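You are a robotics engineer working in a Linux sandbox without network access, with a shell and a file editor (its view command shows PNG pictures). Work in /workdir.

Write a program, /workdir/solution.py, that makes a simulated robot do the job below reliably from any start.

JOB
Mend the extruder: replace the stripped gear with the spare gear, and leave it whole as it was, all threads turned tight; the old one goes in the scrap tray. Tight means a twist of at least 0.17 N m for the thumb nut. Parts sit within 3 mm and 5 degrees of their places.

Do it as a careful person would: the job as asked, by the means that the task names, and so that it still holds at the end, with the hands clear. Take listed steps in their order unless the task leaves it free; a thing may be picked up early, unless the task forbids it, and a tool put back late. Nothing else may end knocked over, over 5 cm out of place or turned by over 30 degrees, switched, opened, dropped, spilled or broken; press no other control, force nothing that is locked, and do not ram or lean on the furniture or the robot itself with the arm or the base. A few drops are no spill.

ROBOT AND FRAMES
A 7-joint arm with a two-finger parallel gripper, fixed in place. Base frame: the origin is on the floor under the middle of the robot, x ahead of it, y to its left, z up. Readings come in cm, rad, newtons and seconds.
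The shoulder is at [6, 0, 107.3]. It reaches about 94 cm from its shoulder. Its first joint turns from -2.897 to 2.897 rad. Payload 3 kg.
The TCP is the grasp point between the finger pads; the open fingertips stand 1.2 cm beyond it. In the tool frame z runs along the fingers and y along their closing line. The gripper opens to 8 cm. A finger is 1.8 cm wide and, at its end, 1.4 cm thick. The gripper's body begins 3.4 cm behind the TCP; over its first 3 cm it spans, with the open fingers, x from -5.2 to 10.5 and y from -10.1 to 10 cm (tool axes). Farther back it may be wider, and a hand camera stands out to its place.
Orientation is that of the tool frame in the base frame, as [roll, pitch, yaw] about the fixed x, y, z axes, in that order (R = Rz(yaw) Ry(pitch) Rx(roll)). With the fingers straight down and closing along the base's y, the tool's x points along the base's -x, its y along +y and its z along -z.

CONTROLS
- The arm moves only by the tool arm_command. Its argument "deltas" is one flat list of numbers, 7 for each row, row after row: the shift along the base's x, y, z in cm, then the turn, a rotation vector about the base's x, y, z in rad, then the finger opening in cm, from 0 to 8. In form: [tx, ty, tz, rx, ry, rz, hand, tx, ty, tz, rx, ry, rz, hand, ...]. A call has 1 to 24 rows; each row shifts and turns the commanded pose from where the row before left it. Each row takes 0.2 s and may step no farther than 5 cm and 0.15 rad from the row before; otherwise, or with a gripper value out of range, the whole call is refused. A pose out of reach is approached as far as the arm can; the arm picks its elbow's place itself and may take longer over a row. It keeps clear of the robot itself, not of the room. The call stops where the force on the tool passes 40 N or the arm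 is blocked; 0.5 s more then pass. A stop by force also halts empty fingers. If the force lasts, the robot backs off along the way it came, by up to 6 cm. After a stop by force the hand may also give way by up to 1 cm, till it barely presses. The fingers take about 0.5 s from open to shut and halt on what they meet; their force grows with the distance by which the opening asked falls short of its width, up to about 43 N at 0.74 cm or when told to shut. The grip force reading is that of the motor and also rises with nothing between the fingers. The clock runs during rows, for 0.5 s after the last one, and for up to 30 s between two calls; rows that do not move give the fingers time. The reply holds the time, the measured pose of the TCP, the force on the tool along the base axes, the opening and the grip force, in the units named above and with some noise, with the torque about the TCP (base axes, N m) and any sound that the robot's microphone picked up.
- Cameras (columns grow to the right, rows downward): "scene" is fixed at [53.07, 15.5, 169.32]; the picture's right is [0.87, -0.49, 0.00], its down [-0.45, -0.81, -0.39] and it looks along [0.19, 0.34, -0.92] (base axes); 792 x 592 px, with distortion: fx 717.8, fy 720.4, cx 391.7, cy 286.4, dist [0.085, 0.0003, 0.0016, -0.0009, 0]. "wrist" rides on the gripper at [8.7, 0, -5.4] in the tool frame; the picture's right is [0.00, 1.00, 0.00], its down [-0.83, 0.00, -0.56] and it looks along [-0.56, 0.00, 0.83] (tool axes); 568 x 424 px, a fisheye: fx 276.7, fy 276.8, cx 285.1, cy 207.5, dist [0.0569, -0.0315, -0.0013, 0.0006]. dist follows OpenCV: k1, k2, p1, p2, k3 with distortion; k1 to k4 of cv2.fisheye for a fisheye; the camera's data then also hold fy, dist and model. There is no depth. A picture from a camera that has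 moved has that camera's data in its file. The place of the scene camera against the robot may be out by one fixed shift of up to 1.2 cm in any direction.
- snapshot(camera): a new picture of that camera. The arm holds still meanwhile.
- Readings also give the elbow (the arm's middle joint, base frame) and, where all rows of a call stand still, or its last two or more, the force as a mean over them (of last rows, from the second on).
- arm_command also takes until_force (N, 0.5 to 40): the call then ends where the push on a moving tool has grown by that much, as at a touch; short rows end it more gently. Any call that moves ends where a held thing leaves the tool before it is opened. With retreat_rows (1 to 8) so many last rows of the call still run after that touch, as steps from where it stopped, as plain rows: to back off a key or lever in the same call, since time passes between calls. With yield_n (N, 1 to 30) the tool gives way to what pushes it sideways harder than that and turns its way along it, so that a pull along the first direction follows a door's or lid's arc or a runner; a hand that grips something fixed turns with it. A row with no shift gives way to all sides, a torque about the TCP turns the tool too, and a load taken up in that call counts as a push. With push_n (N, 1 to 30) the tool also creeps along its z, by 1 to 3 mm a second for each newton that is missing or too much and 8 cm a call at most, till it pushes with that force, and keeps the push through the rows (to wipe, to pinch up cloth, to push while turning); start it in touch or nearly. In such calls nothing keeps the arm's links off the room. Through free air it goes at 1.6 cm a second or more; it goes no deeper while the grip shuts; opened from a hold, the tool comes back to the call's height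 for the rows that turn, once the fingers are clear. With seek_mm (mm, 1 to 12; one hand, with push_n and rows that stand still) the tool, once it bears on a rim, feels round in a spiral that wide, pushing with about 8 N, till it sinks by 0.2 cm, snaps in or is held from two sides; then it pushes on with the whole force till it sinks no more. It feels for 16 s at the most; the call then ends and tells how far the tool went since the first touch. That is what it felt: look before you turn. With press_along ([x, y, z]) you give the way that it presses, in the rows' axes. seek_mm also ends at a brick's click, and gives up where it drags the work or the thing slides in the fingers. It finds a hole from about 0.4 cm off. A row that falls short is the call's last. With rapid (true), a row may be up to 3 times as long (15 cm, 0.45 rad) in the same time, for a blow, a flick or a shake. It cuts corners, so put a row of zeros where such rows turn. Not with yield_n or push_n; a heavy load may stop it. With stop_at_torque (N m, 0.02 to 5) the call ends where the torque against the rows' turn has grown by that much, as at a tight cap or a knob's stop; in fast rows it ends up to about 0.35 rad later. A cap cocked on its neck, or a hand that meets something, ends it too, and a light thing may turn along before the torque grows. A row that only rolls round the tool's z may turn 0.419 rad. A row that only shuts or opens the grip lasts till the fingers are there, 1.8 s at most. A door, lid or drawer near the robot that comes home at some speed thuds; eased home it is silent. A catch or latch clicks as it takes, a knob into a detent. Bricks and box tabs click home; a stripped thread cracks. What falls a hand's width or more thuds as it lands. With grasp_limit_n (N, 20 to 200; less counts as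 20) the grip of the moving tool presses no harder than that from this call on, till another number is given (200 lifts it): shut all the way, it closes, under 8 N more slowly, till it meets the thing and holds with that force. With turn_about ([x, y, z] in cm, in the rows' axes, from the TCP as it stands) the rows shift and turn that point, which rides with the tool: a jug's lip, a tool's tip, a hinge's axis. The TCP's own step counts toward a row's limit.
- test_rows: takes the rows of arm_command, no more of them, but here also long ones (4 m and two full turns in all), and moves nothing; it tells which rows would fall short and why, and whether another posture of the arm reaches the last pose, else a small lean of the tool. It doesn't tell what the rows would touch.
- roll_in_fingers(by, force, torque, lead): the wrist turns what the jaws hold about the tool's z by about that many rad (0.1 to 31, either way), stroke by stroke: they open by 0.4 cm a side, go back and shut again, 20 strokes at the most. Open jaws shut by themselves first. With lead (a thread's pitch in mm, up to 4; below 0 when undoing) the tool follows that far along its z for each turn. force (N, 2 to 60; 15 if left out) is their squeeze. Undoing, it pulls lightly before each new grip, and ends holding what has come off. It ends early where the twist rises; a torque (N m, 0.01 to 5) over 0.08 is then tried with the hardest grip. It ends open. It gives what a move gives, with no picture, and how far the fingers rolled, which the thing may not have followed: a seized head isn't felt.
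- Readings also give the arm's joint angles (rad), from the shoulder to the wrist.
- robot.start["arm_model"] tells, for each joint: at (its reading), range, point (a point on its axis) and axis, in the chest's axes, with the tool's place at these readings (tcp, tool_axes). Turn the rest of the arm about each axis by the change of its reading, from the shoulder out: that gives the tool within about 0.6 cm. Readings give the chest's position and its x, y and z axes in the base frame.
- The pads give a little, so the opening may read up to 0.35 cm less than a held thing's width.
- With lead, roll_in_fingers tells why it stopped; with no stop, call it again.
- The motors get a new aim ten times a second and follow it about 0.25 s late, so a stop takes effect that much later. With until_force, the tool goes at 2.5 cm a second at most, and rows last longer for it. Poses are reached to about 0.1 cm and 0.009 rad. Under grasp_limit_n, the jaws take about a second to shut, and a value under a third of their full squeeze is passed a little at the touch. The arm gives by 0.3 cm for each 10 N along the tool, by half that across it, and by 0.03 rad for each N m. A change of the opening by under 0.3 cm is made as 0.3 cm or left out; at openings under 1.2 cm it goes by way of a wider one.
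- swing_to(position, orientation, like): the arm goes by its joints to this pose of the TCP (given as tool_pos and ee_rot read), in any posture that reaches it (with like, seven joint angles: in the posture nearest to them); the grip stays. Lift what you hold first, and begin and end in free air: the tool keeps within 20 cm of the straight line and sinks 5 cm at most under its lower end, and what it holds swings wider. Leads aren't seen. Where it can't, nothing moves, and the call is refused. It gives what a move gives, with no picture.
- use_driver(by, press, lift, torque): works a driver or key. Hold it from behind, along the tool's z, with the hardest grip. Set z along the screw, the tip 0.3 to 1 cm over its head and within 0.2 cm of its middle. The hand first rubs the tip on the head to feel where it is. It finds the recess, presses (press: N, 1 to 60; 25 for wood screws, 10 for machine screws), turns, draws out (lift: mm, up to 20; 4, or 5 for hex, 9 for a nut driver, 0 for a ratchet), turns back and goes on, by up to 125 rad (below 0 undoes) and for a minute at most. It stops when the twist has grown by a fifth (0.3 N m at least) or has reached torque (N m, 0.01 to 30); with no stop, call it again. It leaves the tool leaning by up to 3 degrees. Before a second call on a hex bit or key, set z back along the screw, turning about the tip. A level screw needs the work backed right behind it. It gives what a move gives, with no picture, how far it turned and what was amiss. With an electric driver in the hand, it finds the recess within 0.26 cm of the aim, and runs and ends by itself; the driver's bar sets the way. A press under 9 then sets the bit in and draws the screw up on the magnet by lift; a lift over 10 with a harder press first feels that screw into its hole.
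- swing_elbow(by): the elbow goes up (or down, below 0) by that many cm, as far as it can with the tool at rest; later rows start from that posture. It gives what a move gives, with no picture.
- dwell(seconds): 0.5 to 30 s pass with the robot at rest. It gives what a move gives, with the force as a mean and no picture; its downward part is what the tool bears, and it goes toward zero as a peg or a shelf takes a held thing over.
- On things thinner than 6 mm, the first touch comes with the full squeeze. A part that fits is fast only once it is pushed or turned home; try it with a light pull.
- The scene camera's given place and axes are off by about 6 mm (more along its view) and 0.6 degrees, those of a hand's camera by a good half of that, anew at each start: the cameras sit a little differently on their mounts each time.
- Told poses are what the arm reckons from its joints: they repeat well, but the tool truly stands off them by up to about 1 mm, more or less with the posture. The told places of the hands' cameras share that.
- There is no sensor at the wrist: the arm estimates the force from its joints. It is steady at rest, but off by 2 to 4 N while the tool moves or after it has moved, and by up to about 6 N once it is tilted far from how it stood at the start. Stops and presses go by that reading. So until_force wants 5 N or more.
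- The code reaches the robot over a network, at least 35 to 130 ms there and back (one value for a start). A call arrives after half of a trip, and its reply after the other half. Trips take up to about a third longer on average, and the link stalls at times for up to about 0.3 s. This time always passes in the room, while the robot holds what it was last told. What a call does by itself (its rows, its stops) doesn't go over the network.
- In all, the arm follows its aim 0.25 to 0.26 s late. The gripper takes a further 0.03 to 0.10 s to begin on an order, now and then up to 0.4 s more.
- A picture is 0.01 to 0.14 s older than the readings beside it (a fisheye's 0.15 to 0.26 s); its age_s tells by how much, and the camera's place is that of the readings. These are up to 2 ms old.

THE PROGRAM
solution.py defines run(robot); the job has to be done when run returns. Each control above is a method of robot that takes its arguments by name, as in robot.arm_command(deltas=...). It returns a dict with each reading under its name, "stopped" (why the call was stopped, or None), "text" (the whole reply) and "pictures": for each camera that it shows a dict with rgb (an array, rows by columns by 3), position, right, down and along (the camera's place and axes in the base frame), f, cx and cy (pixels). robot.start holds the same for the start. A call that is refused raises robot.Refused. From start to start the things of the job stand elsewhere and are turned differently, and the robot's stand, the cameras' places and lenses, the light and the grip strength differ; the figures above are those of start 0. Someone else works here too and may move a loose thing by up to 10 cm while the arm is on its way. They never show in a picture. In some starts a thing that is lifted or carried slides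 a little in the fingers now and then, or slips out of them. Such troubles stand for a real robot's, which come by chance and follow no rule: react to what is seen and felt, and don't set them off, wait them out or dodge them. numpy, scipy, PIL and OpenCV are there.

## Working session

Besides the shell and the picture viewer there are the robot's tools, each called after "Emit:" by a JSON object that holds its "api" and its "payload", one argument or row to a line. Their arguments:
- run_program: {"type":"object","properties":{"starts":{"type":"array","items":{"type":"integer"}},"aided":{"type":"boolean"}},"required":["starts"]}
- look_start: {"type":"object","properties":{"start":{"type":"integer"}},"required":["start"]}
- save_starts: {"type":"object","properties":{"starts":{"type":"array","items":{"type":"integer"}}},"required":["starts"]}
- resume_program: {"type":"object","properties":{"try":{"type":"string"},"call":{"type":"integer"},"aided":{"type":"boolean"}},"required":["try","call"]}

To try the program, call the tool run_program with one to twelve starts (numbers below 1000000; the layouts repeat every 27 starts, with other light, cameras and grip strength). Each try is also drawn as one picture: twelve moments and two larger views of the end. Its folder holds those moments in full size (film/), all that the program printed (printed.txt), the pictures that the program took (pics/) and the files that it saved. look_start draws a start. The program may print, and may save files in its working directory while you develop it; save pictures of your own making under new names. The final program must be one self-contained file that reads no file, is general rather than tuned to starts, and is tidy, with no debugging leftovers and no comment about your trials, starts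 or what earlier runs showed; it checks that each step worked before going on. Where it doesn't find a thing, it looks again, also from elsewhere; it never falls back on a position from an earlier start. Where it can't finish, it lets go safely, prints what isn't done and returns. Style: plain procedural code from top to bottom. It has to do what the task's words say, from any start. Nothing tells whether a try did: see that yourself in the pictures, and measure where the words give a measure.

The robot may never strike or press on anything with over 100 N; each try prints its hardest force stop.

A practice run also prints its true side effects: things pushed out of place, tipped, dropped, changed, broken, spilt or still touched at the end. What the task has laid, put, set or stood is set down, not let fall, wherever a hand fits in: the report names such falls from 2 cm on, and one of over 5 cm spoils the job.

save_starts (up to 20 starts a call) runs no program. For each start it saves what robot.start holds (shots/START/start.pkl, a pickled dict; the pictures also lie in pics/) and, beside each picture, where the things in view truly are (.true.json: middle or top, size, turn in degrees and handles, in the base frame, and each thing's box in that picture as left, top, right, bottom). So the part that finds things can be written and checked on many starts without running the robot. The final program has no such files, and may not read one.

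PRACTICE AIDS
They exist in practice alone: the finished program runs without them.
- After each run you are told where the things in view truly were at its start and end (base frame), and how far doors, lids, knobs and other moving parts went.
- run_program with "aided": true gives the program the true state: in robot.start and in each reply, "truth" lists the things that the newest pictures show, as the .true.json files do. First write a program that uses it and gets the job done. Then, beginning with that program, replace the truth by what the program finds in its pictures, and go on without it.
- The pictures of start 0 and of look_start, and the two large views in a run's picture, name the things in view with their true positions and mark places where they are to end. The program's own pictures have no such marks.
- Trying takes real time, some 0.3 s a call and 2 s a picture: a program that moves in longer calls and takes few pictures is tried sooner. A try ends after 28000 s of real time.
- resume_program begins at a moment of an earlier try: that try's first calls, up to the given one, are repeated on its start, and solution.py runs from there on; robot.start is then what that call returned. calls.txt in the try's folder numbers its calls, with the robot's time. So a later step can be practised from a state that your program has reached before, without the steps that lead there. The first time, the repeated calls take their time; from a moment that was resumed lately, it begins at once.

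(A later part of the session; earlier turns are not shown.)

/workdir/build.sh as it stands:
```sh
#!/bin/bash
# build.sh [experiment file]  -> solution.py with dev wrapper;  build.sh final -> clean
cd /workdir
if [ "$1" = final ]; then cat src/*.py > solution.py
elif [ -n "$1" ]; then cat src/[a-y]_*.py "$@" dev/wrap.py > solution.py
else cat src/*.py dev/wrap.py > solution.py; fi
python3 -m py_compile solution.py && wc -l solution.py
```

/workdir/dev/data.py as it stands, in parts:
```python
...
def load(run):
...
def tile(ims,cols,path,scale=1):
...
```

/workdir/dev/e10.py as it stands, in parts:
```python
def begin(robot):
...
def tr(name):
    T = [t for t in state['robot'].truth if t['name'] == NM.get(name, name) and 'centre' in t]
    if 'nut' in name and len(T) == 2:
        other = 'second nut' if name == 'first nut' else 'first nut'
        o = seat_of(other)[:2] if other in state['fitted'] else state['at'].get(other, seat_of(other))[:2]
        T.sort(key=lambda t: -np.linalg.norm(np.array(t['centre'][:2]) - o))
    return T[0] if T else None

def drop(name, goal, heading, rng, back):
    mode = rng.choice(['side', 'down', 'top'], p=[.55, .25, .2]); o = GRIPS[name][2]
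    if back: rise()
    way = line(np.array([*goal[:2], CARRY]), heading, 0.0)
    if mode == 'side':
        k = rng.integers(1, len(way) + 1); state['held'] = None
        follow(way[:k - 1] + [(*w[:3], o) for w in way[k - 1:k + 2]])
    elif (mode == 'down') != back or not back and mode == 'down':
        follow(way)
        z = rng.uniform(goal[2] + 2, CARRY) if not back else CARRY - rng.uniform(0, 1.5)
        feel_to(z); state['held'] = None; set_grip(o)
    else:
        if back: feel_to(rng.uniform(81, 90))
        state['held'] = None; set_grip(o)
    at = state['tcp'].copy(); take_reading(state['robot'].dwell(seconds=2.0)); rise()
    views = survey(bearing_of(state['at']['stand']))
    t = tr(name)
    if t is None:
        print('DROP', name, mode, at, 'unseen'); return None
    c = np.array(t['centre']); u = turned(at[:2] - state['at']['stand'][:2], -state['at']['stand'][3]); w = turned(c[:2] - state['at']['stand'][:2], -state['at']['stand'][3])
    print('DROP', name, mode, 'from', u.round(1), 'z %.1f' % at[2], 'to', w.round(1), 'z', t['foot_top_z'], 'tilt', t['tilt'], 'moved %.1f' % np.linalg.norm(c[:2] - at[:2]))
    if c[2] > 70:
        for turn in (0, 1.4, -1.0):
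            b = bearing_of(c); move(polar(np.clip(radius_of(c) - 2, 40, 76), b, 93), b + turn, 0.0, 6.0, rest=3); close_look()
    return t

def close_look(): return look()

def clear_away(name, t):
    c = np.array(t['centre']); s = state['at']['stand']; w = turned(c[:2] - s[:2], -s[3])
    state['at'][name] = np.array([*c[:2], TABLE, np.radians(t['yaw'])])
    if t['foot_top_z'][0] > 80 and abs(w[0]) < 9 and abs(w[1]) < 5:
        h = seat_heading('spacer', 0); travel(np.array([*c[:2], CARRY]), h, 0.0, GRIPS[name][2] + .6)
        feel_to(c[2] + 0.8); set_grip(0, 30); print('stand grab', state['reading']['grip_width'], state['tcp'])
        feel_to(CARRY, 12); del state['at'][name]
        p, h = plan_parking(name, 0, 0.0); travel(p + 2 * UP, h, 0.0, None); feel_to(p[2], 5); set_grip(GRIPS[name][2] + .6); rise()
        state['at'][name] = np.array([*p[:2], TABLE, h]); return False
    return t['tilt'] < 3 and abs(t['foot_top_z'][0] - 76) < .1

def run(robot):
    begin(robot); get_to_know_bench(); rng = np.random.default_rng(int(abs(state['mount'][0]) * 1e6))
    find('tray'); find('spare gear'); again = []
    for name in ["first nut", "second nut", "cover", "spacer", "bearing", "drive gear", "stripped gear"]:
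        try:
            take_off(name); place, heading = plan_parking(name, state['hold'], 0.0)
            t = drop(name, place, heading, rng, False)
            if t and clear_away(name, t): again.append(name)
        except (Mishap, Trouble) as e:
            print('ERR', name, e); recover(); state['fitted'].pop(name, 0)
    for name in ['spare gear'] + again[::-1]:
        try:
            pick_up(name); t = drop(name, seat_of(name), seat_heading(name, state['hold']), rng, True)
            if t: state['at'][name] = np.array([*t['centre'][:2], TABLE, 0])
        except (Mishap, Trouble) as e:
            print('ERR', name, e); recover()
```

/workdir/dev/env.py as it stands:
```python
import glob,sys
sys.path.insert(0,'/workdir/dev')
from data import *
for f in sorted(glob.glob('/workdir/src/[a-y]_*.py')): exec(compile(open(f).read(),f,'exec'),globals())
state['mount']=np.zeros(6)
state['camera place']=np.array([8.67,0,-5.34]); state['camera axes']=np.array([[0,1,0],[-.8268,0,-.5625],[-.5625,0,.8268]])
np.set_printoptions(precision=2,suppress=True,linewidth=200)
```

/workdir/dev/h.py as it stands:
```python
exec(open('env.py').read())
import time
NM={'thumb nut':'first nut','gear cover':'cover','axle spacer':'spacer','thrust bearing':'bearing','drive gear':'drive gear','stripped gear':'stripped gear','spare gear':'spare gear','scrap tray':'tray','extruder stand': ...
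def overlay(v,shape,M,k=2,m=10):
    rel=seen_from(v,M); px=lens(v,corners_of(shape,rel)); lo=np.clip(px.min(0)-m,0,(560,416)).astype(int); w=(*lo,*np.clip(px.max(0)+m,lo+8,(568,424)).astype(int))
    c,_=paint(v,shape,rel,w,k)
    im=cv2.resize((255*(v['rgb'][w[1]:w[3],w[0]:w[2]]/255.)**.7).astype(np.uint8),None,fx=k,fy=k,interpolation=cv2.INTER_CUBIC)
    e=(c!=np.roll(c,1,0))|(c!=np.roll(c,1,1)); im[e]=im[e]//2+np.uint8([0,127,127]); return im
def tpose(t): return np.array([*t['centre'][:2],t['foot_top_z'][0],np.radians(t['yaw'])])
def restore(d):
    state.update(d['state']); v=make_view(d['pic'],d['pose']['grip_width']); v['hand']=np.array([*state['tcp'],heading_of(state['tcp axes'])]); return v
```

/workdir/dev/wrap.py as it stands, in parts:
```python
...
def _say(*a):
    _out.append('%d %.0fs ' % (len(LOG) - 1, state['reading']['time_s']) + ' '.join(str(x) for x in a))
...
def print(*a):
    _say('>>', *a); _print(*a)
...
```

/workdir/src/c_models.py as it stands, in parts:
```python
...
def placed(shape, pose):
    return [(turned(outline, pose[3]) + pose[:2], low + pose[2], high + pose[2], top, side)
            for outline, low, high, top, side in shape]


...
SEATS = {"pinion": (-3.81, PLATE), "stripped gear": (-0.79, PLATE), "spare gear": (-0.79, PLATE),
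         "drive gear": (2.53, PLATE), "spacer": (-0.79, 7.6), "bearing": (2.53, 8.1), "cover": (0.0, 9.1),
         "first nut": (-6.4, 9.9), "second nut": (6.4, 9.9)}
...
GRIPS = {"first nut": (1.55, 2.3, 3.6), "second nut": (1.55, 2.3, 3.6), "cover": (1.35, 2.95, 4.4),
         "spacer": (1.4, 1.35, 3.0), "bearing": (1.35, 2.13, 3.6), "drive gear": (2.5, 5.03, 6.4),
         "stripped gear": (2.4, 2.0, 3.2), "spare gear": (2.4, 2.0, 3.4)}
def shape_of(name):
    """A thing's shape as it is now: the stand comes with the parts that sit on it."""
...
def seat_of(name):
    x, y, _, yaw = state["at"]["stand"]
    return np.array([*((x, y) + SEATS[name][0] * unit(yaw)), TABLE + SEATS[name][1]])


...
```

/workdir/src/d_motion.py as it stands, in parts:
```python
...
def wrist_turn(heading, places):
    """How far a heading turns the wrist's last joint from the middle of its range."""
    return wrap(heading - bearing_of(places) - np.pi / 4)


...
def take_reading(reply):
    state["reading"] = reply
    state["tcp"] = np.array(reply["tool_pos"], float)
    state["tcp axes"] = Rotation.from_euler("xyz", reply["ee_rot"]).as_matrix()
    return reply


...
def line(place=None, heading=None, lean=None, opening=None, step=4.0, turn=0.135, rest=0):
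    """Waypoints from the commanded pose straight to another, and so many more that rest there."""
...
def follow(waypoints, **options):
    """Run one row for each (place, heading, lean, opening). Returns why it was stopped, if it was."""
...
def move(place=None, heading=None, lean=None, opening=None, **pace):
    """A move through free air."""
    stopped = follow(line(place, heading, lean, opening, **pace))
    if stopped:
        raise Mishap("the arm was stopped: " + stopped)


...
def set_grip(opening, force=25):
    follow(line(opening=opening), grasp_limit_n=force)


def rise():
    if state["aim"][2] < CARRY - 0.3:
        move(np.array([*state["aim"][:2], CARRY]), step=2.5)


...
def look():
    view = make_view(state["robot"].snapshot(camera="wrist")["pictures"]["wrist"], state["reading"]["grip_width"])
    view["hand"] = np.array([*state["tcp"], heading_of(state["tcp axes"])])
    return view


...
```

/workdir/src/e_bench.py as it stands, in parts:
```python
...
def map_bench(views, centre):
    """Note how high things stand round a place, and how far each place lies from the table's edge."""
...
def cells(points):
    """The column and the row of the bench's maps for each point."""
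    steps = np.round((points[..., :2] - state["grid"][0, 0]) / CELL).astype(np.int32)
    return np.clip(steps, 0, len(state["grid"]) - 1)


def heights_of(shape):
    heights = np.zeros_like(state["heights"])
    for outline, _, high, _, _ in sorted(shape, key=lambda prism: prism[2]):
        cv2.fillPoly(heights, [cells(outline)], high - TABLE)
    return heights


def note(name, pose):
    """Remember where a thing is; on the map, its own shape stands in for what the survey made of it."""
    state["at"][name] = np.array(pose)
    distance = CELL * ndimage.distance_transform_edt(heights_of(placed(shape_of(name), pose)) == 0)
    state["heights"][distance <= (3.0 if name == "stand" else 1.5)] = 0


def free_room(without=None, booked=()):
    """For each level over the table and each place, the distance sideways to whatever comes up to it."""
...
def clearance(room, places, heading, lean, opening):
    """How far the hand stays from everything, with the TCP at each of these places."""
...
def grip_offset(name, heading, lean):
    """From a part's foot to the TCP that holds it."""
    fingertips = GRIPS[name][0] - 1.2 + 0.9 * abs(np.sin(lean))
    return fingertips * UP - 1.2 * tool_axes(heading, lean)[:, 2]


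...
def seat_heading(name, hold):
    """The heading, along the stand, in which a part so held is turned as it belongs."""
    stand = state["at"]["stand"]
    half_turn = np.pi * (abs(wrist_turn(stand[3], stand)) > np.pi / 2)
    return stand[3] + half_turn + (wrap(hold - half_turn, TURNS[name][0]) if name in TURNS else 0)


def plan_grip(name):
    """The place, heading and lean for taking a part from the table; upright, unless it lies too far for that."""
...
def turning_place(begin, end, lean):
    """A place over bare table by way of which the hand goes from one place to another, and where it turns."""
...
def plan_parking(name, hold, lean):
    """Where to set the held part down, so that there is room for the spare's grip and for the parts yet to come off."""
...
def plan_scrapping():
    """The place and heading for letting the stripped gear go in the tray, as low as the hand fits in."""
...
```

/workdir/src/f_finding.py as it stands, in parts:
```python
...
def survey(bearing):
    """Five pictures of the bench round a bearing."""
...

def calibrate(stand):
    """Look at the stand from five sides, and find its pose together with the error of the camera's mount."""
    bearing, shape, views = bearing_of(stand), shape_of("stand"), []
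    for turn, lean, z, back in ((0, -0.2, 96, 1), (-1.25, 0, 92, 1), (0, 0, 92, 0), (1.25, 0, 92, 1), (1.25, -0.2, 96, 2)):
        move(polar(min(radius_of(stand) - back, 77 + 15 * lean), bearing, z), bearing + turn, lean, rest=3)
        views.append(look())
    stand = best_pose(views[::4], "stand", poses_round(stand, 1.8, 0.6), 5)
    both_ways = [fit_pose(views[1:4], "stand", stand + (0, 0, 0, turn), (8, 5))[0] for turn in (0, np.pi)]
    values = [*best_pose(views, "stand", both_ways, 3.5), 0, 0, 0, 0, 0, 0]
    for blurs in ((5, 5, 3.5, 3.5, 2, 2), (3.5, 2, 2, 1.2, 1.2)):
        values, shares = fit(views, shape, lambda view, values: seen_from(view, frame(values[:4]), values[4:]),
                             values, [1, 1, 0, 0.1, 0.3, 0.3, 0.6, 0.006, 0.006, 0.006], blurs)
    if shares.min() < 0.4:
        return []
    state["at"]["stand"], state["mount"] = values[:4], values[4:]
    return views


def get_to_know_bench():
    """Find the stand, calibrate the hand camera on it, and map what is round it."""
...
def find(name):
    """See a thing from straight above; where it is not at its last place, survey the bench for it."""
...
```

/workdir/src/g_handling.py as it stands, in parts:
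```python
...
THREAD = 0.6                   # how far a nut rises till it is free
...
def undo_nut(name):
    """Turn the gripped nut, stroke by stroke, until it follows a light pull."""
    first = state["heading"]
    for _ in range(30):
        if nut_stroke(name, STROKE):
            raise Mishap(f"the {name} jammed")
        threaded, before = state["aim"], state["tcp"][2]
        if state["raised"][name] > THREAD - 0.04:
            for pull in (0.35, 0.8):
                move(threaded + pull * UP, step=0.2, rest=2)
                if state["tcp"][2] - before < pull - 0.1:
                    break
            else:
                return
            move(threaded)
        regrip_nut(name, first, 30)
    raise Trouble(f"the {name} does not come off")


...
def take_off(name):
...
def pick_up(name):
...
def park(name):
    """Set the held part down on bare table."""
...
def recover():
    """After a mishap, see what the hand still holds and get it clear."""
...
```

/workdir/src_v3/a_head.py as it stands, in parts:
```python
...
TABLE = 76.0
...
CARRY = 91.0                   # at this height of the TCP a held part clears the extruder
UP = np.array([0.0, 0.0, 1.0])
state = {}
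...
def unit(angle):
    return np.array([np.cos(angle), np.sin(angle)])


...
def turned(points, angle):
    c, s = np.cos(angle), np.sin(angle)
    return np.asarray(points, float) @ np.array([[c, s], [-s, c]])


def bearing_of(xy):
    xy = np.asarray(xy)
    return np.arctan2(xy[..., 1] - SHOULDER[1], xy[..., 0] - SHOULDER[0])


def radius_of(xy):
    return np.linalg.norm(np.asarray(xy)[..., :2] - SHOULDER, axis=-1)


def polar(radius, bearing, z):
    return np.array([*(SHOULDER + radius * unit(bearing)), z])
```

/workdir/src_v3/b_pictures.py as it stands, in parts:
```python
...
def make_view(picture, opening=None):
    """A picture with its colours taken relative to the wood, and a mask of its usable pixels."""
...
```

```bash
cd /workdir/dev && cat > t9.py <<'EOF'
import sys,pickle,numpy as np
for run in sys.argv[1:]:
    L=pickle.load(open(f'/workdir/runs/{run}/log.pkl','rb')); out=[]; n=0
    for i,(t,r) in enumerate(L):
        if 'undo_nut' not in t:
            if out: print(run,' '.join(out))
            out=[];n=0; continue
        d=np.array(r['call'][1]['deltas']).reshape(-1,7)[:,2].sum()
        if t.endswith('nut_stroke'): n+=1; z0=r['tool_pos'][2]
        elif d>.1 and 'regrip' not in t: out.append('%d:%.2f>%.2f(%.0f)'%(n,d,r['tool_pos'][2]-z0,r['ft_force'][2]))
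EOF
python3 t9.py $(cd ../runs; ls -d 013* | grep -v 'start2$')
```

```text
013_start13 9:0.14>0.00(-3) 10:0.14>0.00(-3) 11:0.14>0.00(-4) 12:0.14>0.00(-4) 13:0.14>0.07(-1) 14:0.14>0.20(-2) 14:0.36>0.52(-2)
013_start13 9:0.14>0.00(-6) 10:0.14>0.00(-4) 11:0.14>0.00(-3) 12:0.14>0.00(-4) 13:0.14>0.04(-1) 14:0.14>0.19(-1) 14:0.36>0.53(-2)
013_start13 9:0.14>0.17(-0) 9:0.36>0.47(-2)
013_start13 9:0.14>0.00(-4) 10:0.14>0.20(-2) 10:0.36>0.54(-1)
013_start13 9:0.14>0.00(-3) 10:0.14>0.00(-1) 11:0.14>0.00(-0) 12:0.14>0.01(-2) 13:0.14>0.07(-1) 14:0.14>0.07(0) 15:0.14>0.14(-2) 15:0.36>0.43(-1)
013_start14 9:0.14>0.00(-0) 10:0.14>0.00(-3) 11:0.14>0.00(0) 12:0.14>0.00(-2) 13:0.14>0.07(1) 14:0.14>0.14(-0) 14:0.36>0.49(-1)
013_start14 9:0.14>0.00(-4) 10:0.14>0.00(-4) 11:0.14>-0.01(-2) 12:0.14>0.00(-1) 13:0.14>0.10(-1) 13:0.36>0.41(-1)
013_start18 9:0.14>0.00(-2) 10:0.14>0.00(-2) 11:0.14>0.00(-4) 12:0.14>0.00(-3) 13:0.14>0.14(-1) 13:0.36>0.48(-2)
013_start18 9:0.14>0.00(-3) 10:0.14>0.00(-6) 11:0.14>0.00(-4) 12:0.14>0.02(-2) 13:0.14>0.05(0) 14:0.14>0.17(-0) 14:0.36>0.49(-2)
013_start20 9:0.14>0.00(1) 10:0.14>0.00(-2) 11:0.14>0.00(-2) 12:0.14>0.00(0) 13:0.14>0.02(0) 14:0.14>0.15(1) 14:0.36>0.50(-1)
013_start20 9:0.14>0.02(-2) 10:0.14>0.01(-4) 11:0.14>0.02(-2) 12:0.14>0.06(-2) 13:0.14>0.10(0) 13:0.36>0.45(0)
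013_start23 9:0.14>0.00(-1) 10:0.14>0.00(-3) 11:0.14>0.01(-1) 12:0.14>0.00(-1) 13:0.14>0.10(-1) 13:0.36>0.44(-0)
013_start23 9:0.14>0.00(-2) 10:0.14>0.00(-4) 11:0.14>0.00(-1) 12:0.14>0.00(1) 13:0.14>0.07(2) 14:0.14>0.06(-0) 15:0.14>0.17(-1) 15:0.36>0.54(-1)
013_start25 9:0.14>0.00(-3) 10:0.14>0.00(-3) 11:0.14>0.01(-3) 12:0.14>0.00(-3) 13:0.14>0.05(-1) 14:0.14>0.16(-2) 14:0.36>0.58(-2)
013_start25 9:0.14>0.00(-3) 10:0.14>0.00(-3) 11:0.14>0.00(-3) 12:0.14>0.00(-2) 13:0.14>0.08(-2) 14:0.14>0.08(0) 15:0.14>0.19(-2) 15:0.36>0.53(-1)
013_start4 9:0.14>0.00(-2) 10:0.14>0.00(-2) 11:0.14>0.00(-2) 12:0.14>0.00(-2) 13:0.14>0.15(0) 13:0.36>0.47(0)
013_start4 9:0.14>0.01(-2) 10:0.14>0.00(-5) 11:0.14>0.00(-2) 12:0.14>0.02(-5) 13:0.14>0.16(0) 13:0.36>0.49(-0)
013_start5 9:0.14>0.00(-0) 10:0.14>0.00(-1) 11:0.14>0.00(-2) 12:0.14>0.00(-1) 13:0.14>0.03(-0) 14:0.14>0.12(-1) 14:0.36>0.46(-0)
013_start5 9:0.14>0.00(-3) 10:0.14>0.00(-2) 11:0.14>0.00(-4) 12:0.14>0.01(-6) 13:0.14>0.06(0) 14:0.14>0.18(-0) 14:0.36>0.53(-2)
013_start9 9:0.14>0.00(-1) 10:0.14>0.00(-2) 11:0.14>0.00(-4) 12:0.14>0.00(-1) 13:0.14>0.17(-1) 13:0.36>0.55(-1)
013_start9 9:0.14>0.00(-3) 10:0.14>0.00(-1) 11:0.14>0.01(-1) 12:0.14>0.00(-2) 13:0.14>0.04(-1) 14:0.14>0.13(-0) 14:0.36>0.58(0)
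```

```bash
cd /workdir && python3 - <<'EOF'
def sub(p,a,b):
    s=open(p).read(); assert s.count(a)==1,(p,a,s.count(a)); open(p,'w').write(s.replace(a,b))
sub('src/g_handling.py','''        if state["raised"][name] > THREAD - 0.04:
            for pull in (0.35, 0.8):
                move(threaded + pull * UP, step=0.2, rest=2)
                if state["tcp"][2] - before < pull - 0.1:
''','''        if state["raised"][name] >= THREAD:
            for pull in (0.45, 1.0):
                move(threaded + pull * UP, step=0.2, rest=2)
                if state["tcp"][2] - before < pull - 0.17:
''')
EOF
cd dev; cat > t6.py <<'EOF'
exec(open('h.py').read())
cv2.setNumThreads(1)
ims=[]
for run in sys.argv[2:]:
    D=load(run); t0=time.time()
    state.update(held=None,edge=None,at={},raised={},heading=0.7,lean=0,mount=np.zeros(6)); state['fitted']={p:0 for p in SEATS if p!='spare gear'}
    V=[make_view(d['pic'],8) for d in D if d['tag'].split('/')[-1] in('survey','calib') or 'get_to_know' in d['tag']][:10]
    T={}
    for d in D:
        for t in d['truth']:
            if t['name'] in NM and 'centre' in t: T.setdefault(NM[t['name']],tpose(t))
    state['at']['stand']=T['stand']
    map_bench(V,T['stand'])
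    for n in('spare gear','tray'): note(n,T[n])
    g=g0=plan_grip('spare gear'); W=[]
    print(run,'r stand %.0f spare %.1f tray %.1f'%tuple(radius_of(T[n]) for n in('stand','spare gear','tray')),'grip',g and (g[2],'turn %.2f'%wrist_turn(g[1],g[0]),'clear %.1f'%clearance(free_room('spare gear'),*g,3.4)),end=' ')
    if g and g[2]:
        state['lean']=g[2]
        hold=g[1]-state['at'].pop('spare gear')[3]; p,h=plan_parking('spare gear',hold,g[2]); W.append([g[0][:2],turning_place(g[0][:2],p[:2],g[2]),p[:2]]); note('spare gear',[*(p-grip_offset('spare gear',h,g[2])),h-hold]); state['lean']=0
    for n in ["first nut", "second nut", "cover", "spacer", "bearing", "drive gear"]:
        try: del state['fitted'][n]; p,h=plan_parking(n,0,0.); W.append([seat_of(n)[:2],turning_place(seat_of(n)[:2],p[:2],0),p[:2]]); note(n,[*p[:2],76,h])
        except Trouble as e: print(e)
    g=plan_grip('spare gear'); s=plan_scrapping()
    for q in (g,s):
        if q: W.append([seat_of('spacer')[:2],turning_place(seat_of('spacer')[:2],q[0][:2],0),q[0][:2]])
    print('| then lean',g and g[2],g and '%.1f'%clearance(free_room('spare gear'),*g,3.4),'scrap z %.1f clear %.1f'%(s[0][2],clearance(free_room('tray'),*s,3.0)),flush=True)
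    H=np.max([state['heights']]+[heights_of(placed(shape_of(n),p)) for n,p in state['at'].items()],0)
    im=cv2.applyColorMap(np.clip(H*18,0,255).astype(np.uint8),cv2.COLORMAP_TURBO)[...,::-1].copy()
    im[abs(state['grid']@state['edge'][0]-state['edge'][1])<.3]=255
    im=cv2.resize(im,None,fx=3,fy=3,interpolation=cv2.INTER_NEAREST)
    for pl in (g0,):
        if pl: cv2.polylines(im,[cells(pl[0][:2]+turned([(4,10),(-4,10),(-4,2),(-10,0),(-4,-2),(-4,-10),(4,-10)],pl[1]+np.pi))*3],True,(255,255,255))
    for w in W: cv2.polylines(im,[cells(np.array(w))*3],False,(255,128,255))
    ims.append(im[::-1][130:470,130:470])
tile(ims,4,sys.argv[1])
EOF
export OMP_NUM_THREADS=1 OPENBLAS_NUM_THREADS=1
(python3 t6.py /tmp/a.jpg $(cd ../runs; ls -d 014*) > /tmp/a.txt 2>&1 &  python3 t6.py /tmp/b.jpg $(cd ../runs; ls -d 013* | grep -v 'start2$') > /tmp/b.txt 2>&1; wait); cat /tmp/a.txt /tmp/b.txt
```

```text
014_start55 r stand 67 spare 61.0 tray 65.0 grip (0.0, 'turn -0.32', 'clear 10.0') | then lean 0.0 3.5 scrap z 78.8 clear 2.2
014_start57 r stand 76 spare 62.0 tray 61.7 grip (0.0, 'turn -0.89', 'clear 10.0') | then lean 0.0 3.6 scrap z 78.8 clear 5.0
014_start60 r stand 66 spare 71.7 tray 65.0 grip (0.0, 'turn 1.68', 'clear 2.5') | then lean 0.0 2.5 scrap z 78.8 clear 2.9
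014_start61 r stand 62 spare 73.1 tray 62.2 grip (0.0, 'turn 2.10', 'clear 2.0') | then lean 0.0 2.0 scrap z 79.3 clear 2.5
014_start62 r stand 76 spare 75.9 tray 68.2 grip (0.0, 'turn 1.04', 'clear 3.9') | then lean 0.0 3.5 scrap z 78.8 clear 2.5
014_start64 r stand 74 spare 54.9 tray 60.8 grip (0.0, 'turn -0.36', 'clear 3.0') | then lean 0.0 3.0 scrap z 78.8 clear 4.0
014_start65 r stand 76 spare 77.1 tray 76.2 grip (0.0, 'turn 1.27', 'clear 2.1') | then lean 0.0 2.1 scrap z 79.3 clear 2.5
014_start66 r stand 76 spare 63.2 tray 67.1 grip (0.0, 'turn -1.00', 'clear 2.5') | then lean 0.0 2.5 scrap z 78.8 clear 2.5
014_start69 r stand 74 spare 57.9 tray 53.8 grip (0.0, 'turn -0.62', 'clear 13.1') | then lean 0.0 5.0 scrap z 78.8 clear 5.1
014_start70 r stand 66 spare 46.9 tray 62.4 grip (0.0, 'turn -0.26', 'clear 4.5') | then lean 0.0 3.4 scrap z 78.8 clear 4.5
014_start73 r stand 72 spare 68.5 tray 65.0 grip (0.0, 'turn -0.27', 'clear 5.6') | then lean 0.0 3.0 scrap z 78.8 clear 2.5
014_start76 r stand 70 spare 71.5 tray 55.9 grip (0.0, 'turn -1.09', 'clear 5.7') | then lean 0.0 3.4 scrap z 78.8 clear 2.5
013_start13 r stand 76 spare 66.6 tray 61.3 grip (0.0, 'turn -0.29', 'clear 11.1') | then lean 0.0 4.0 scrap z 78.8 clear 2.5
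013_start14 r stand 79 spare 63.7 tray 62.7 grip (0.0, 'turn -0.58', 'clear 7.2') | then lean 0.0 3.2 scrap z 78.8 clear 5.2
013_start17 r stand 75 spare 85.6 tray 76.9 grip (-0.45, 'turn 2.19', 'clear 1.6') | then lean 0.0 1.8 scrap z 78.8 clear 1.8
013_start18 r stand 78 spare 78.3 tray 68.2 grip (0.0, 'turn -0.19', 'clear 5.6') | then lean 0.0 3.2 scrap z 78.8 clear 2.5
013_start20 r stand 79 spare 65.8 tray 65.4 grip (0.0, 'turn -0.58', 'clear 1.0') | then lean 0.0 1.0 scrap z 78.8 clear 5.0
013_start23 r stand 80 spare 71.2 tray 71.6 grip (0.0, 'turn -1.56', 'clear 0.7') | then lean 0.0 0.7 scrap z 78.8 clear 2.1
013_start25 r stand 58 spare 77.1 tray 64.0 grip (0.0, 'turn -0.93', 'clear 2.0') | then lean 0.0 2.0 scrap z 78.8 clear 2.5
013_start27 r stand 74 spare 86.0 tray 75.6 grip (-0.45, 'turn 2.35', 'clear 2.0') | then lean 0.0 2.5 scrap z 78.8 clear 2.5
013_start4 r stand 77 spare 72.5 tray 74.5 grip (0.0, 'turn 0.71', 'clear 2.1') | then lean 0.0 2.1 scrap z 78.8 clear 2.5
013_start5 r stand 75 spare 58.0 tray 72.9 grip (0.0, 'turn -1.59', 'clear 6.0') | then lean 0.0 2.7 scrap z 78.8 clear 2.5
013_start9 r stand 76 spare 69.1 tray 71.6 grip (0.0, 'turn -0.68', 'clear 11.7') | then lean 0.0 3.2 scrap z 78.8 clear 2.5
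```

View /tmp/b.jpg

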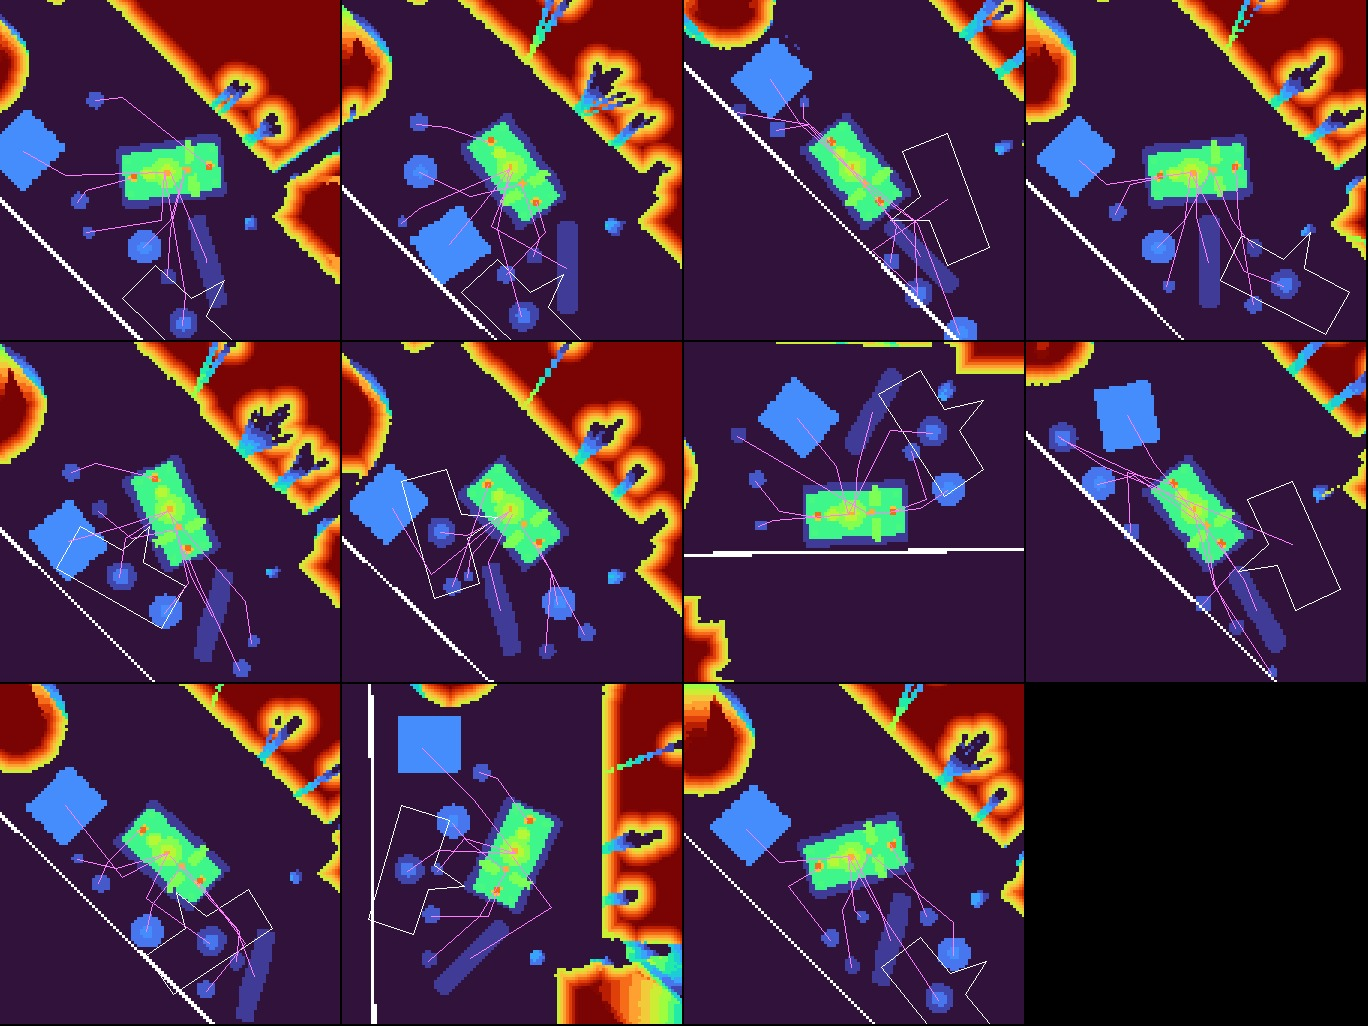

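```bash
cd /workdir && python3 - <<'EOF'
def sub(p,a,b):
    s=open(p).read(); assert s.count(a)==1,(p,a,s.count(a)); open(p,'w').write(s.replace(a,b))
sub('src/f_finding.py','''def calibrate(stand):''','''def look_round(centre):
    """Four pictures of a place, from all sides."""
    rise()
    views = []
    for turn in (-1.5, -0.1, 1.4, 2.9):
        place = centre[:2] - 2 * unit(bearing_of(centre) + turn)
        radius = np.clip(radius_of(place), 42, 77.5 - 4.5 * np.cos(turn))
        move(polar(radius, bearing_of(place), 92), bearing_of(centre) + turn, -0.2, 8.0, rest=3)
        views.append(look())
    move(polar(min(radius, 72), bearing_of(place), 92), None, 0.0)
    return views


def calibrate(stand):''')
s=open('dev/e10.py').read()
head=s[:s.index('def drop(')]; clear=s[s.index('def clear_away'):s.index('def run(')]
open('dev/e11.py','w').write(head+clear+'''
def drop(name, goal, heading, rng, back):
    o = GRIPS[name][2]; seat = seat_of(name)[:2]; d = rng.uniform(0.7, 8.5) if rng.random() < .85 else 0
    rise(); via = turning_place(state['aim'][:2], goal[:2], 0.0)
    if back:
        move(np.array([*via, CARRY]), step=1.6); move(None, heading, 0.0)
    way = line(np.array([*(seat if back else via), CARRY]), step=1.6)
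    k = int(np.argmin([abs(np.linalg.norm(w[0][:2] - seat) - d) for w in way])); state['held'] = None
    if d == 0:
        if back: follow(way)
        set_grip(o); at = state['tcp'].copy()
    else:
        at = way[k][0]; follow(way[:k] + [(*w[:3], o) for w in way[k:k + 4]])
    take_reading(state['robot'].dwell(seconds=2.0))
    _say('LOST', name, *at); look_round(at); t = tr(name)
    if t is None:
        survey(bearing_of(state['at']['stand'])); t = tr(name)
    if t is None:
        print('DROP', name, at, 'unseen'); return None
    c = np.array(t['centre']); u = turned(at[:2] - state['at']['stand'][:2], -state['at']['stand'][3]); w = turned(c[:2] - state['at']['stand'][:2], -state['at']['stand'][3])
    print('DROP', name, 'from', u.round(1), 'to', w.round(1), 'z', t['foot_top_z'], 'tilt', t['tilt'], 'moved %.1f' % np.linalg.norm(c[:2] - at[:2]))
    if c[2] > 70 and np.linalg.norm(c[:2] - at[:2]) > 6:
        _say('LOST', name, *c); look_round(c)
    return t

def run(robot):
    begin(robot); get_to_know_bench(); rng = np.random.default_rng(int(abs(state['mount'][0]) * 1e6))
    find('tray'); find('spare gear'); again = []
    plan = plan_grip('spare gear')
    if plan is None or plan[2]: pick_up('spare gear'); park('spare gear')
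    for name in ["first nut", "second nut", "cover", "spacer", "bearing", "drive gear", "stripped gear"]:
        try:
            take_off(name); place, heading = plan_parking(name, state['hold'], 0.0)
            t = drop(name, place, heading, rng, False)
            if t and clear_away(name, t): again.append(name)
        except (Mishap, Trouble) as e:
            print('ERR', name, e); recover(); state['fitted'].pop(name, 0)
    for name in ['spare gear'] + [n for n in again[::-1] if n != 'stripped gear']:
        try:
            pick_up(name); t = drop(name, seat_of(name), seat_heading(name, state['hold']), rng, True)
            if t: state['at'][name] = np.array([*t['centre'][:2], TABLE, np.radians(t['yaw'])])
        except (Mishap, Trouble) as e:
            print('ERR', name, e); recover()
''')
EOF
./build.sh dev/e11.py
```

```text
1308 solution.py
```

Emit:
{"api": "run_program", "payload": {
  "starts": [17,27,66,61,55,60,64,70,73,76,52,59],
  "aided": true
}}

```text
start 17: the program ran to its end; ended at 806 s after 398 calls; force stops 0; side effects: none; picture: runs/015_start17/film.png
truly, at the start (base frame, cm): extruder stand middle [64.1, 47.4, 81.5], turned -51.0 degrees; motor pinion middle [61.7, 50.4, 82.5], turned -51.0 degrees; spare gear middle [80.0, 43.1, 77.0], turned 6.0 degrees; drive gear middle [65.7, 45.4, 82.8], turned -51.0 degrees; axle spacer middle [63.6, 48.0, 84.3], turned -51.0 degrees; thrust bearing middle [65.7, 45.4, 84.5], turned -51.0 degrees; gear cover middle [64.1, 47.4, 85.5], turned -51.0 degrees; thumb nut middle [60.1, 52.4, 86.6], turned -51.0 degrees; thumb nut middle [68.1, 42.4, 86.6], turned -51.0 degrees; stripped gear middle [63.6, 48.0, 82.6], turned -51.0 degrees; scrap tray top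 [50.2, 62.9, 76.4], turned -45.0 degrees
truly, at the end (base frame, cm): extruder stand middle [64.1, 47.3, 81.5], turned -52.0 degrees; motor pinion middle [61.7, 50.3, 82.5], turned -52.0 degrees; spare gear middle [66.2, 43.3, 83.9], turned 16.0 degrees; drive gear middle [69.1, 38.9, 77.4], turned 3.0 degrees; axle spacer middle [58.7, 55.3, 76.6], turned 116.0 degrees; thrust bearing middle [74.4, 33.9, 76.4], turned -136.0 degrees; gear cover middle [65.2, 35.0, 76.4], turned -22.0 degrees; thumb nut middle [50.1, 53.4, 76.7], turned -153.0 degrees; thumb nut middle [72.9, 39.4, 76.7], turned 26.0 degrees; stripped gear middle [73.3, 35.9, 77.4], turned 132.0 degrees; scrap tray top [50.2, 63.0, 76.4], turned -45.0 degrees; tangled failed print middle [87.3, 50.6, 76.7], turned -45.0 degrees; bed up button middle [94.6, 52.8, 81.2], slid to -0.0 (shut 0.0, open 0.2); bed down button middle [96.8, 50.5, 81.2], slid to -0.0 (shut 0.0, open 0.2); motors free button middle [99.1, 48.3, 81.2], slid to -0.0 (shut 0.0, open 0.2); stop button middle [101.3, 46.1, 81.2], slid to -0.0 (shut 0.0, open 0.2)
truly, parts that move: bed up button slides from 0 (shut) to 2 (open) mm: -0 at the start, -0 to -0 on the way, -0 at the end; bed down button slides from 0 (shut) to 2 (open) mm: -0 at the start, -0 to -0 on the way, -0 at the end; motors free button slides from 0 (shut) to 2 (open) mm: -0 at the start, -0 to -0 on the way, -0 at the end; home button slides from 0 (shut) to 2 (open) mm: -0 at the start, -0 to -0 on the way, -0 at the end; heat button slides from 0 (shut) to 2 (open) mm: -0 at the start, -0 to -0 on the way, -0 at the end; kitchen scale tare button slides from 0 (shut) to 2 (open) mm: -0 at the start, -0 to -0 on the way, -0 at the end; stop button slides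 from 0 (shut) to 2 (open) mm: -0 at the start, -0 to -0 on the way, -0 at the end; fan dial turns from -60 (shut) to 60 (open) degrees: -60 at the start, -60 to -60 on the way, -60 at the end
DROP first nut from [-6.4  0. ] to [-6.3  0. ] z [86.5, 87.9] tilt 0 moved 0.1
stand grab 2.26 [60.1  52.35 88.01]
DROP second nut from [12.6  2.1] to [11.8  1.8] z [76.0, 77.4] tilt 0 moved 0.8
DROP cover from [ 7.8 -0.9] to [-0.1  0. ] z [89.6, 90.4] tilt 0 moved 7.9
stand grab 0.0 [64.02 47.27 90.84]
DROP spacer [57.98 54.71 91.  ] unseen
DROP bearing [67.36 42.72 91.  ] unseen
DROP drive gear from [10.4 -0.6] to [ 9.7 -1.2] z [75.5, 79.2] tilt 170 moved 0.9
DROP stripped gear from [5. 0.] to [4.4 1.1] z [81.7, 87.5] tilt 90 moved 1.2
stand grab 3.46 [67.57 44.32 86.9 ]
DROP spare gear from [ 4.  -0.1] to [ 4.4 -0.7] z [80.9, 86.9] tilt 98 moved 0.8
ERR second nut the hand cannot get at the second nut
real 2007 cpu 72 sim 806 calls 399

start 27: the program crashed; ended at 130 s after 69 calls; force stops 0; side effects: none; picture: runs/015_start27/film.png
truly, at the start (base frame, cm): extruder stand middle [67.7, 40.4, 81.5], turned -51.0 degrees; motor pinion middle [65.3, 43.3, 82.5], turned -51.0 degrees; spare gear middle [84.4, 35.4, 77.0], turned -51.0 degrees; drive gear middle [69.3, 38.4, 82.8], turned -51.0 degrees; gear cover middle [67.7, 40.4, 85.5], turned -51.0 degrees; thumb nut middle [63.6, 45.4, 86.6], turned -51.0 degrees; thumb nut middle [71.7, 35.5, 86.6], turned -51.0 degrees; stripped gear middle [67.2, 41.0, 82.6], turned -51.0 degrees; scrap tray top [56.0, 56.7, 76.4], turned -169.0 degrees; orange filament spool middle [41.7, 70.0, 79.1], turned -30.0 degrees; scrap tray middle [56.0, 56.7, 77.2], turned -169.0 degrees
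truly, at the end (base frame, cm): extruder stand middle [67.7, 40.4, 81.5], turned -51.0 degrees; motor pinion middle [65.3, 43.3, 82.5], turned -51.0 degrees; spare gear middle [91.3, 30.8, 77.0], turned -47.0 degrees; gear cover middle [67.7, 40.4, 85.5], turned -51.0 degrees; thumb nut middle [63.6, 45.4, 86.6], turned -51.0 degrees; stripped gear middle [67.2, 41.0, 82.6], turned -51.0 degrees; scrap tray top [56.0, 56.7, 76.4], turned -169.0 degrees; tangled failed print middle [87.3, 43.5, 76.7], turned -45.0 degrees; bed up button middle [94.6, 45.7, 81.2], slid to -0.0 (shut 0.0, open 0.2); bed down button middle [96.8, 43.5, 81.2], slid to -0.0 (shut 0.0, open 0.2); motors free button middle [99.1, 41.2, 81.2], slid to -0.0 (shut 0.0, open 0.2); stop button middle [101.3, 39.0, 81.2], slid to -0.0 (shut 0.0, open 0.2); home button middle [97.9, 48.9, 81.2], slid to -0.0 (shut 0.0, open 0.2); fan dial middle [103.4, 36.1, 81.8], turned to -60.0 degrees (shut -60.0, open 60.0); heat button middle [100.1, 46.7, 81.2], slid to -0.0 (shut 0.0, open 0.2); feed button middle [102.3, 44.5, 81.2], slid to -0.0 (shut 0.0, open 0.2)
truly, parts that move: kitchen scale tare button slides from 0 (shut) to 2 (open) mm: -0 at the start, -0 to -0 on the way, -0 at the end; bed up button slides from 0 (shut) to 2 (open) mm: -0 at the start, -0 to -0 on the way, -0 at the end; bed down button slides from 0 (shut) to 2 (open) mm: -0 at the start, -0 to -0 on the way, -0 at the end; motors free button slides from 0 (shut) to 2 (open) mm: -0 at the start, -0 to -0 on the way, -0 at the end; stop button slides from 0 (shut) to 2 (open) mm: -0 at the start, -0 to -0 on the way, -0 at the end; home button slides from 0 (shut) to 2 (open) mm: -0 at the start, -0 to -0 on the way, -0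 at the end; heat button slides from 0 (shut) to 2 (open) mm: -0 at the start, -0 to -0 on the way, -0 at the end; fan dial turns from -60 (shut) to 60 (open) degrees: -60 at the start, -60 to -60 on the way, -60 at the end
real 304 cpu 34 sim 130 calls 70
Traceback (most recent call last):
  File "solution.py", line 1305, in run
    _run(Proxy(robot))
    ~~~~^^^^^^^^^^^^^^
  File "solution.py", line 1222, in run
    if plan is None or plan[2]: pick_up('spare gear'); park('spare gear')
                                ~~~~~~~^^^^^^^^^^^^^^
  File "solution.py", line 1279, in _w
    r = f(*a, **k); after(r, *a, **k); return r
  File "solution.py", line 1039, in pick_up
    grasp(name, place)
    ~~~~~^^^^^^^^^^^^^
  File "solution.py", line 952, in grasp
    raise Mishap(f"the fingers did not get hold of the {name}")
<run_path>.Mishap: the fingers did not get hold of the spare gear

start 66: the program ran to its end; ended at 663 s after 324 calls; force stops 0; side effects: fd worn was dropped, not set down; picture: runs/015_start66/film.png
truly, at the start (base frame, cm): extruder stand middle [64.9, 47.8, 81.5], turned -43.0 degrees; motor pinion middle [62.1, 50.4, 82.5], turned -43.0 degrees; spare gear middle [55.0, 39.9, 77.0], turned -168.0 degrees; drive gear middle [66.8, 46.1, 82.8], turned -43.0 degrees; gear cover middle [64.9, 47.8, 85.5], turned -43.0 degrees; thumb nut middle [60.2, 52.2, 86.6], turned -43.0 degrees; thumb nut middle [69.6, 43.4, 86.6], turned -43.0 degrees; stripped gear middle [64.3, 48.3, 82.6], turned -43.0 degrees; scrap tray top [43.1, 55.9, 76.4], turned -45.0 degrees
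truly, at the end (base frame, cm): extruder stand middle [64.8, 47.7, 81.5], turned -43.0 degrees; motor pinion middle [62.0, 50.3, 82.5], turned -42.0 degrees; spare gear middle [55.1, 40.0, 77.0], turned -168.0 degrees; drive gear middle [60.3, 35.2, 77.3], turned -41.0 degrees; axle spacer middle [55.7, 55.0, 76.6], turned -69.0 degrees; thrust bearing middle [61.6, 43.0, 77.0], turned -30.0 degrees; gear cover middle [53.8, 35.9, 76.4], turned -38.0 degrees; thumb nut middle [53.1, 57.1, 76.7], turned -135.0 degrees; thumb nut middle [71.7, 40.6, 76.7], turned 35.0 degrees; stripped gear middle [48.3, 50.3, 77.4], turned -137.0 degrees; scrap tray top [43.1, 55.9, 76.4], turned -45.0 degrees; tangled failed print middle [80.3, 43.5, 76.7], turned -45.0 degrees; bed up button middle [87.5, 45.7, 81.2], slid to -0.0 (shut 0.0, open 0.2); home button middle [90.8, 48.9, 81.2], slid to -0.0 (shut 0.0, open 0.2); heat button middle [93.0, 46.7, 81.2], slid to -0.0 (shut 0.0, open 0.2); stop button middle [94.2, 39.0, 81.2], slid to -0.0 (shut 0.0, open 0.2)
truly, parts that move: kitchen scale tare button slides from 0 (shut) to 2 (open) mm: -0 at the start, -0 to -0 on the way, -0 at the end; bed down button slides from 0 (shut) to 2 (open) mm: -0 at the start, -0 to -0 on the way, -0 at the end; bed up button slides from 0 (shut) to 2 (open) mm: -0 at the start, -0 to -0 on the way, -0 at the end; motors free button slides from 0 (shut) to 2 (open) mm: -0 at the start, -0 to -0 on the way, -0 at the end; fan dial turns from -60 (shut) to 60 (open) degrees: -60 at the start, -60 to -60 on the way, -60 at the end; stop button slides from 0 (shut) to 2 (open) mm: -0 at the start, -0 to -0 on the way, -0 at the end; file dial turns from -30 (shut) to 30 (open) degrees: -30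 at the start, -30 to -30 on the way, -30 at the end; home button slides from 0 (shut) to 2 (open) mm: -0 at the start, -0 to -0 on the way, -0 at the end
DROP first nut from [-7.8 -0.1] to [-6.4 -0. ] z [86.5, 87.9] tilt 0 moved 1.4
stand grab 2.27 [60.06 52.16 88.08]
DROP second nut from [11.  -0.6] to [ 9.9 -0.6] z [76.0, 77.4] tilt 0 moved 1.1
DROP cover from [ 0.9 -2.8] to [ -0.2 -16.1] z [76.0, 76.8] tilt 0 moved 13.4
DROP spacer from [-2.4 -3.8] to [-2. -3.] z [81.6, 83.0] tilt 0 moved 0.9
stand grab 0.0 [61.23 46.81 84.83]
DROP bearing from [ 3.7 -5.2] to [ 0.8 -5.6] z [75.8, 78.2] tilt 39 moved 3.0
DROP drive gear from [ 5.4 -5.1] to [  5.1 -12.2] z [75.8, 78.8] tilt 175 moved 7.2
DROP stripped gear from [ 2.5 -2.9] to [-14.   -9.2] z [74.8, 80.1] tilt 138 moved 17.7
ERR spare gear the hand cannot get at the spare gear
ERR cover the hand cannot get at the cover
ERR second nut the hand cannot get at the second nut
real 1721 cpu 59 sim 663 calls 325

start 61: the program ran to its end; ended at 892 s after 454 calls; force stops 0; side effects: none; picture: runs/015_start61/film.png
truly, at the start (base frame, cm): extruder stand middle [52.6, 41.2, 81.5], turned -28.0 degrees; motor pinion middle [49.2, 42.9, 82.5], turned -28.0 degrees; spare gear middle [68.7, 37.6, 77.0], turned 31.0 degrees; drive gear middle [54.8, 40.0, 82.8], turned -28.0 degrees; gear cover middle [52.6, 41.2, 85.5], turned -28.0 degrees; thumb nut middle [46.9, 44.2, 86.6], turned -28.0 degrees; thumb nut middle [58.2, 38.2, 86.6], turned -28.0 degrees; stripped gear middle [51.9, 41.5, 82.6], turned -28.0 degrees; scrap tray top [39.6, 52.3, 76.4], turned -45.0 degrees; scrap tray middle [39.6, 52.3, 77.2], turned -45.0 degrees
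truly, at the end (base frame, cm): 
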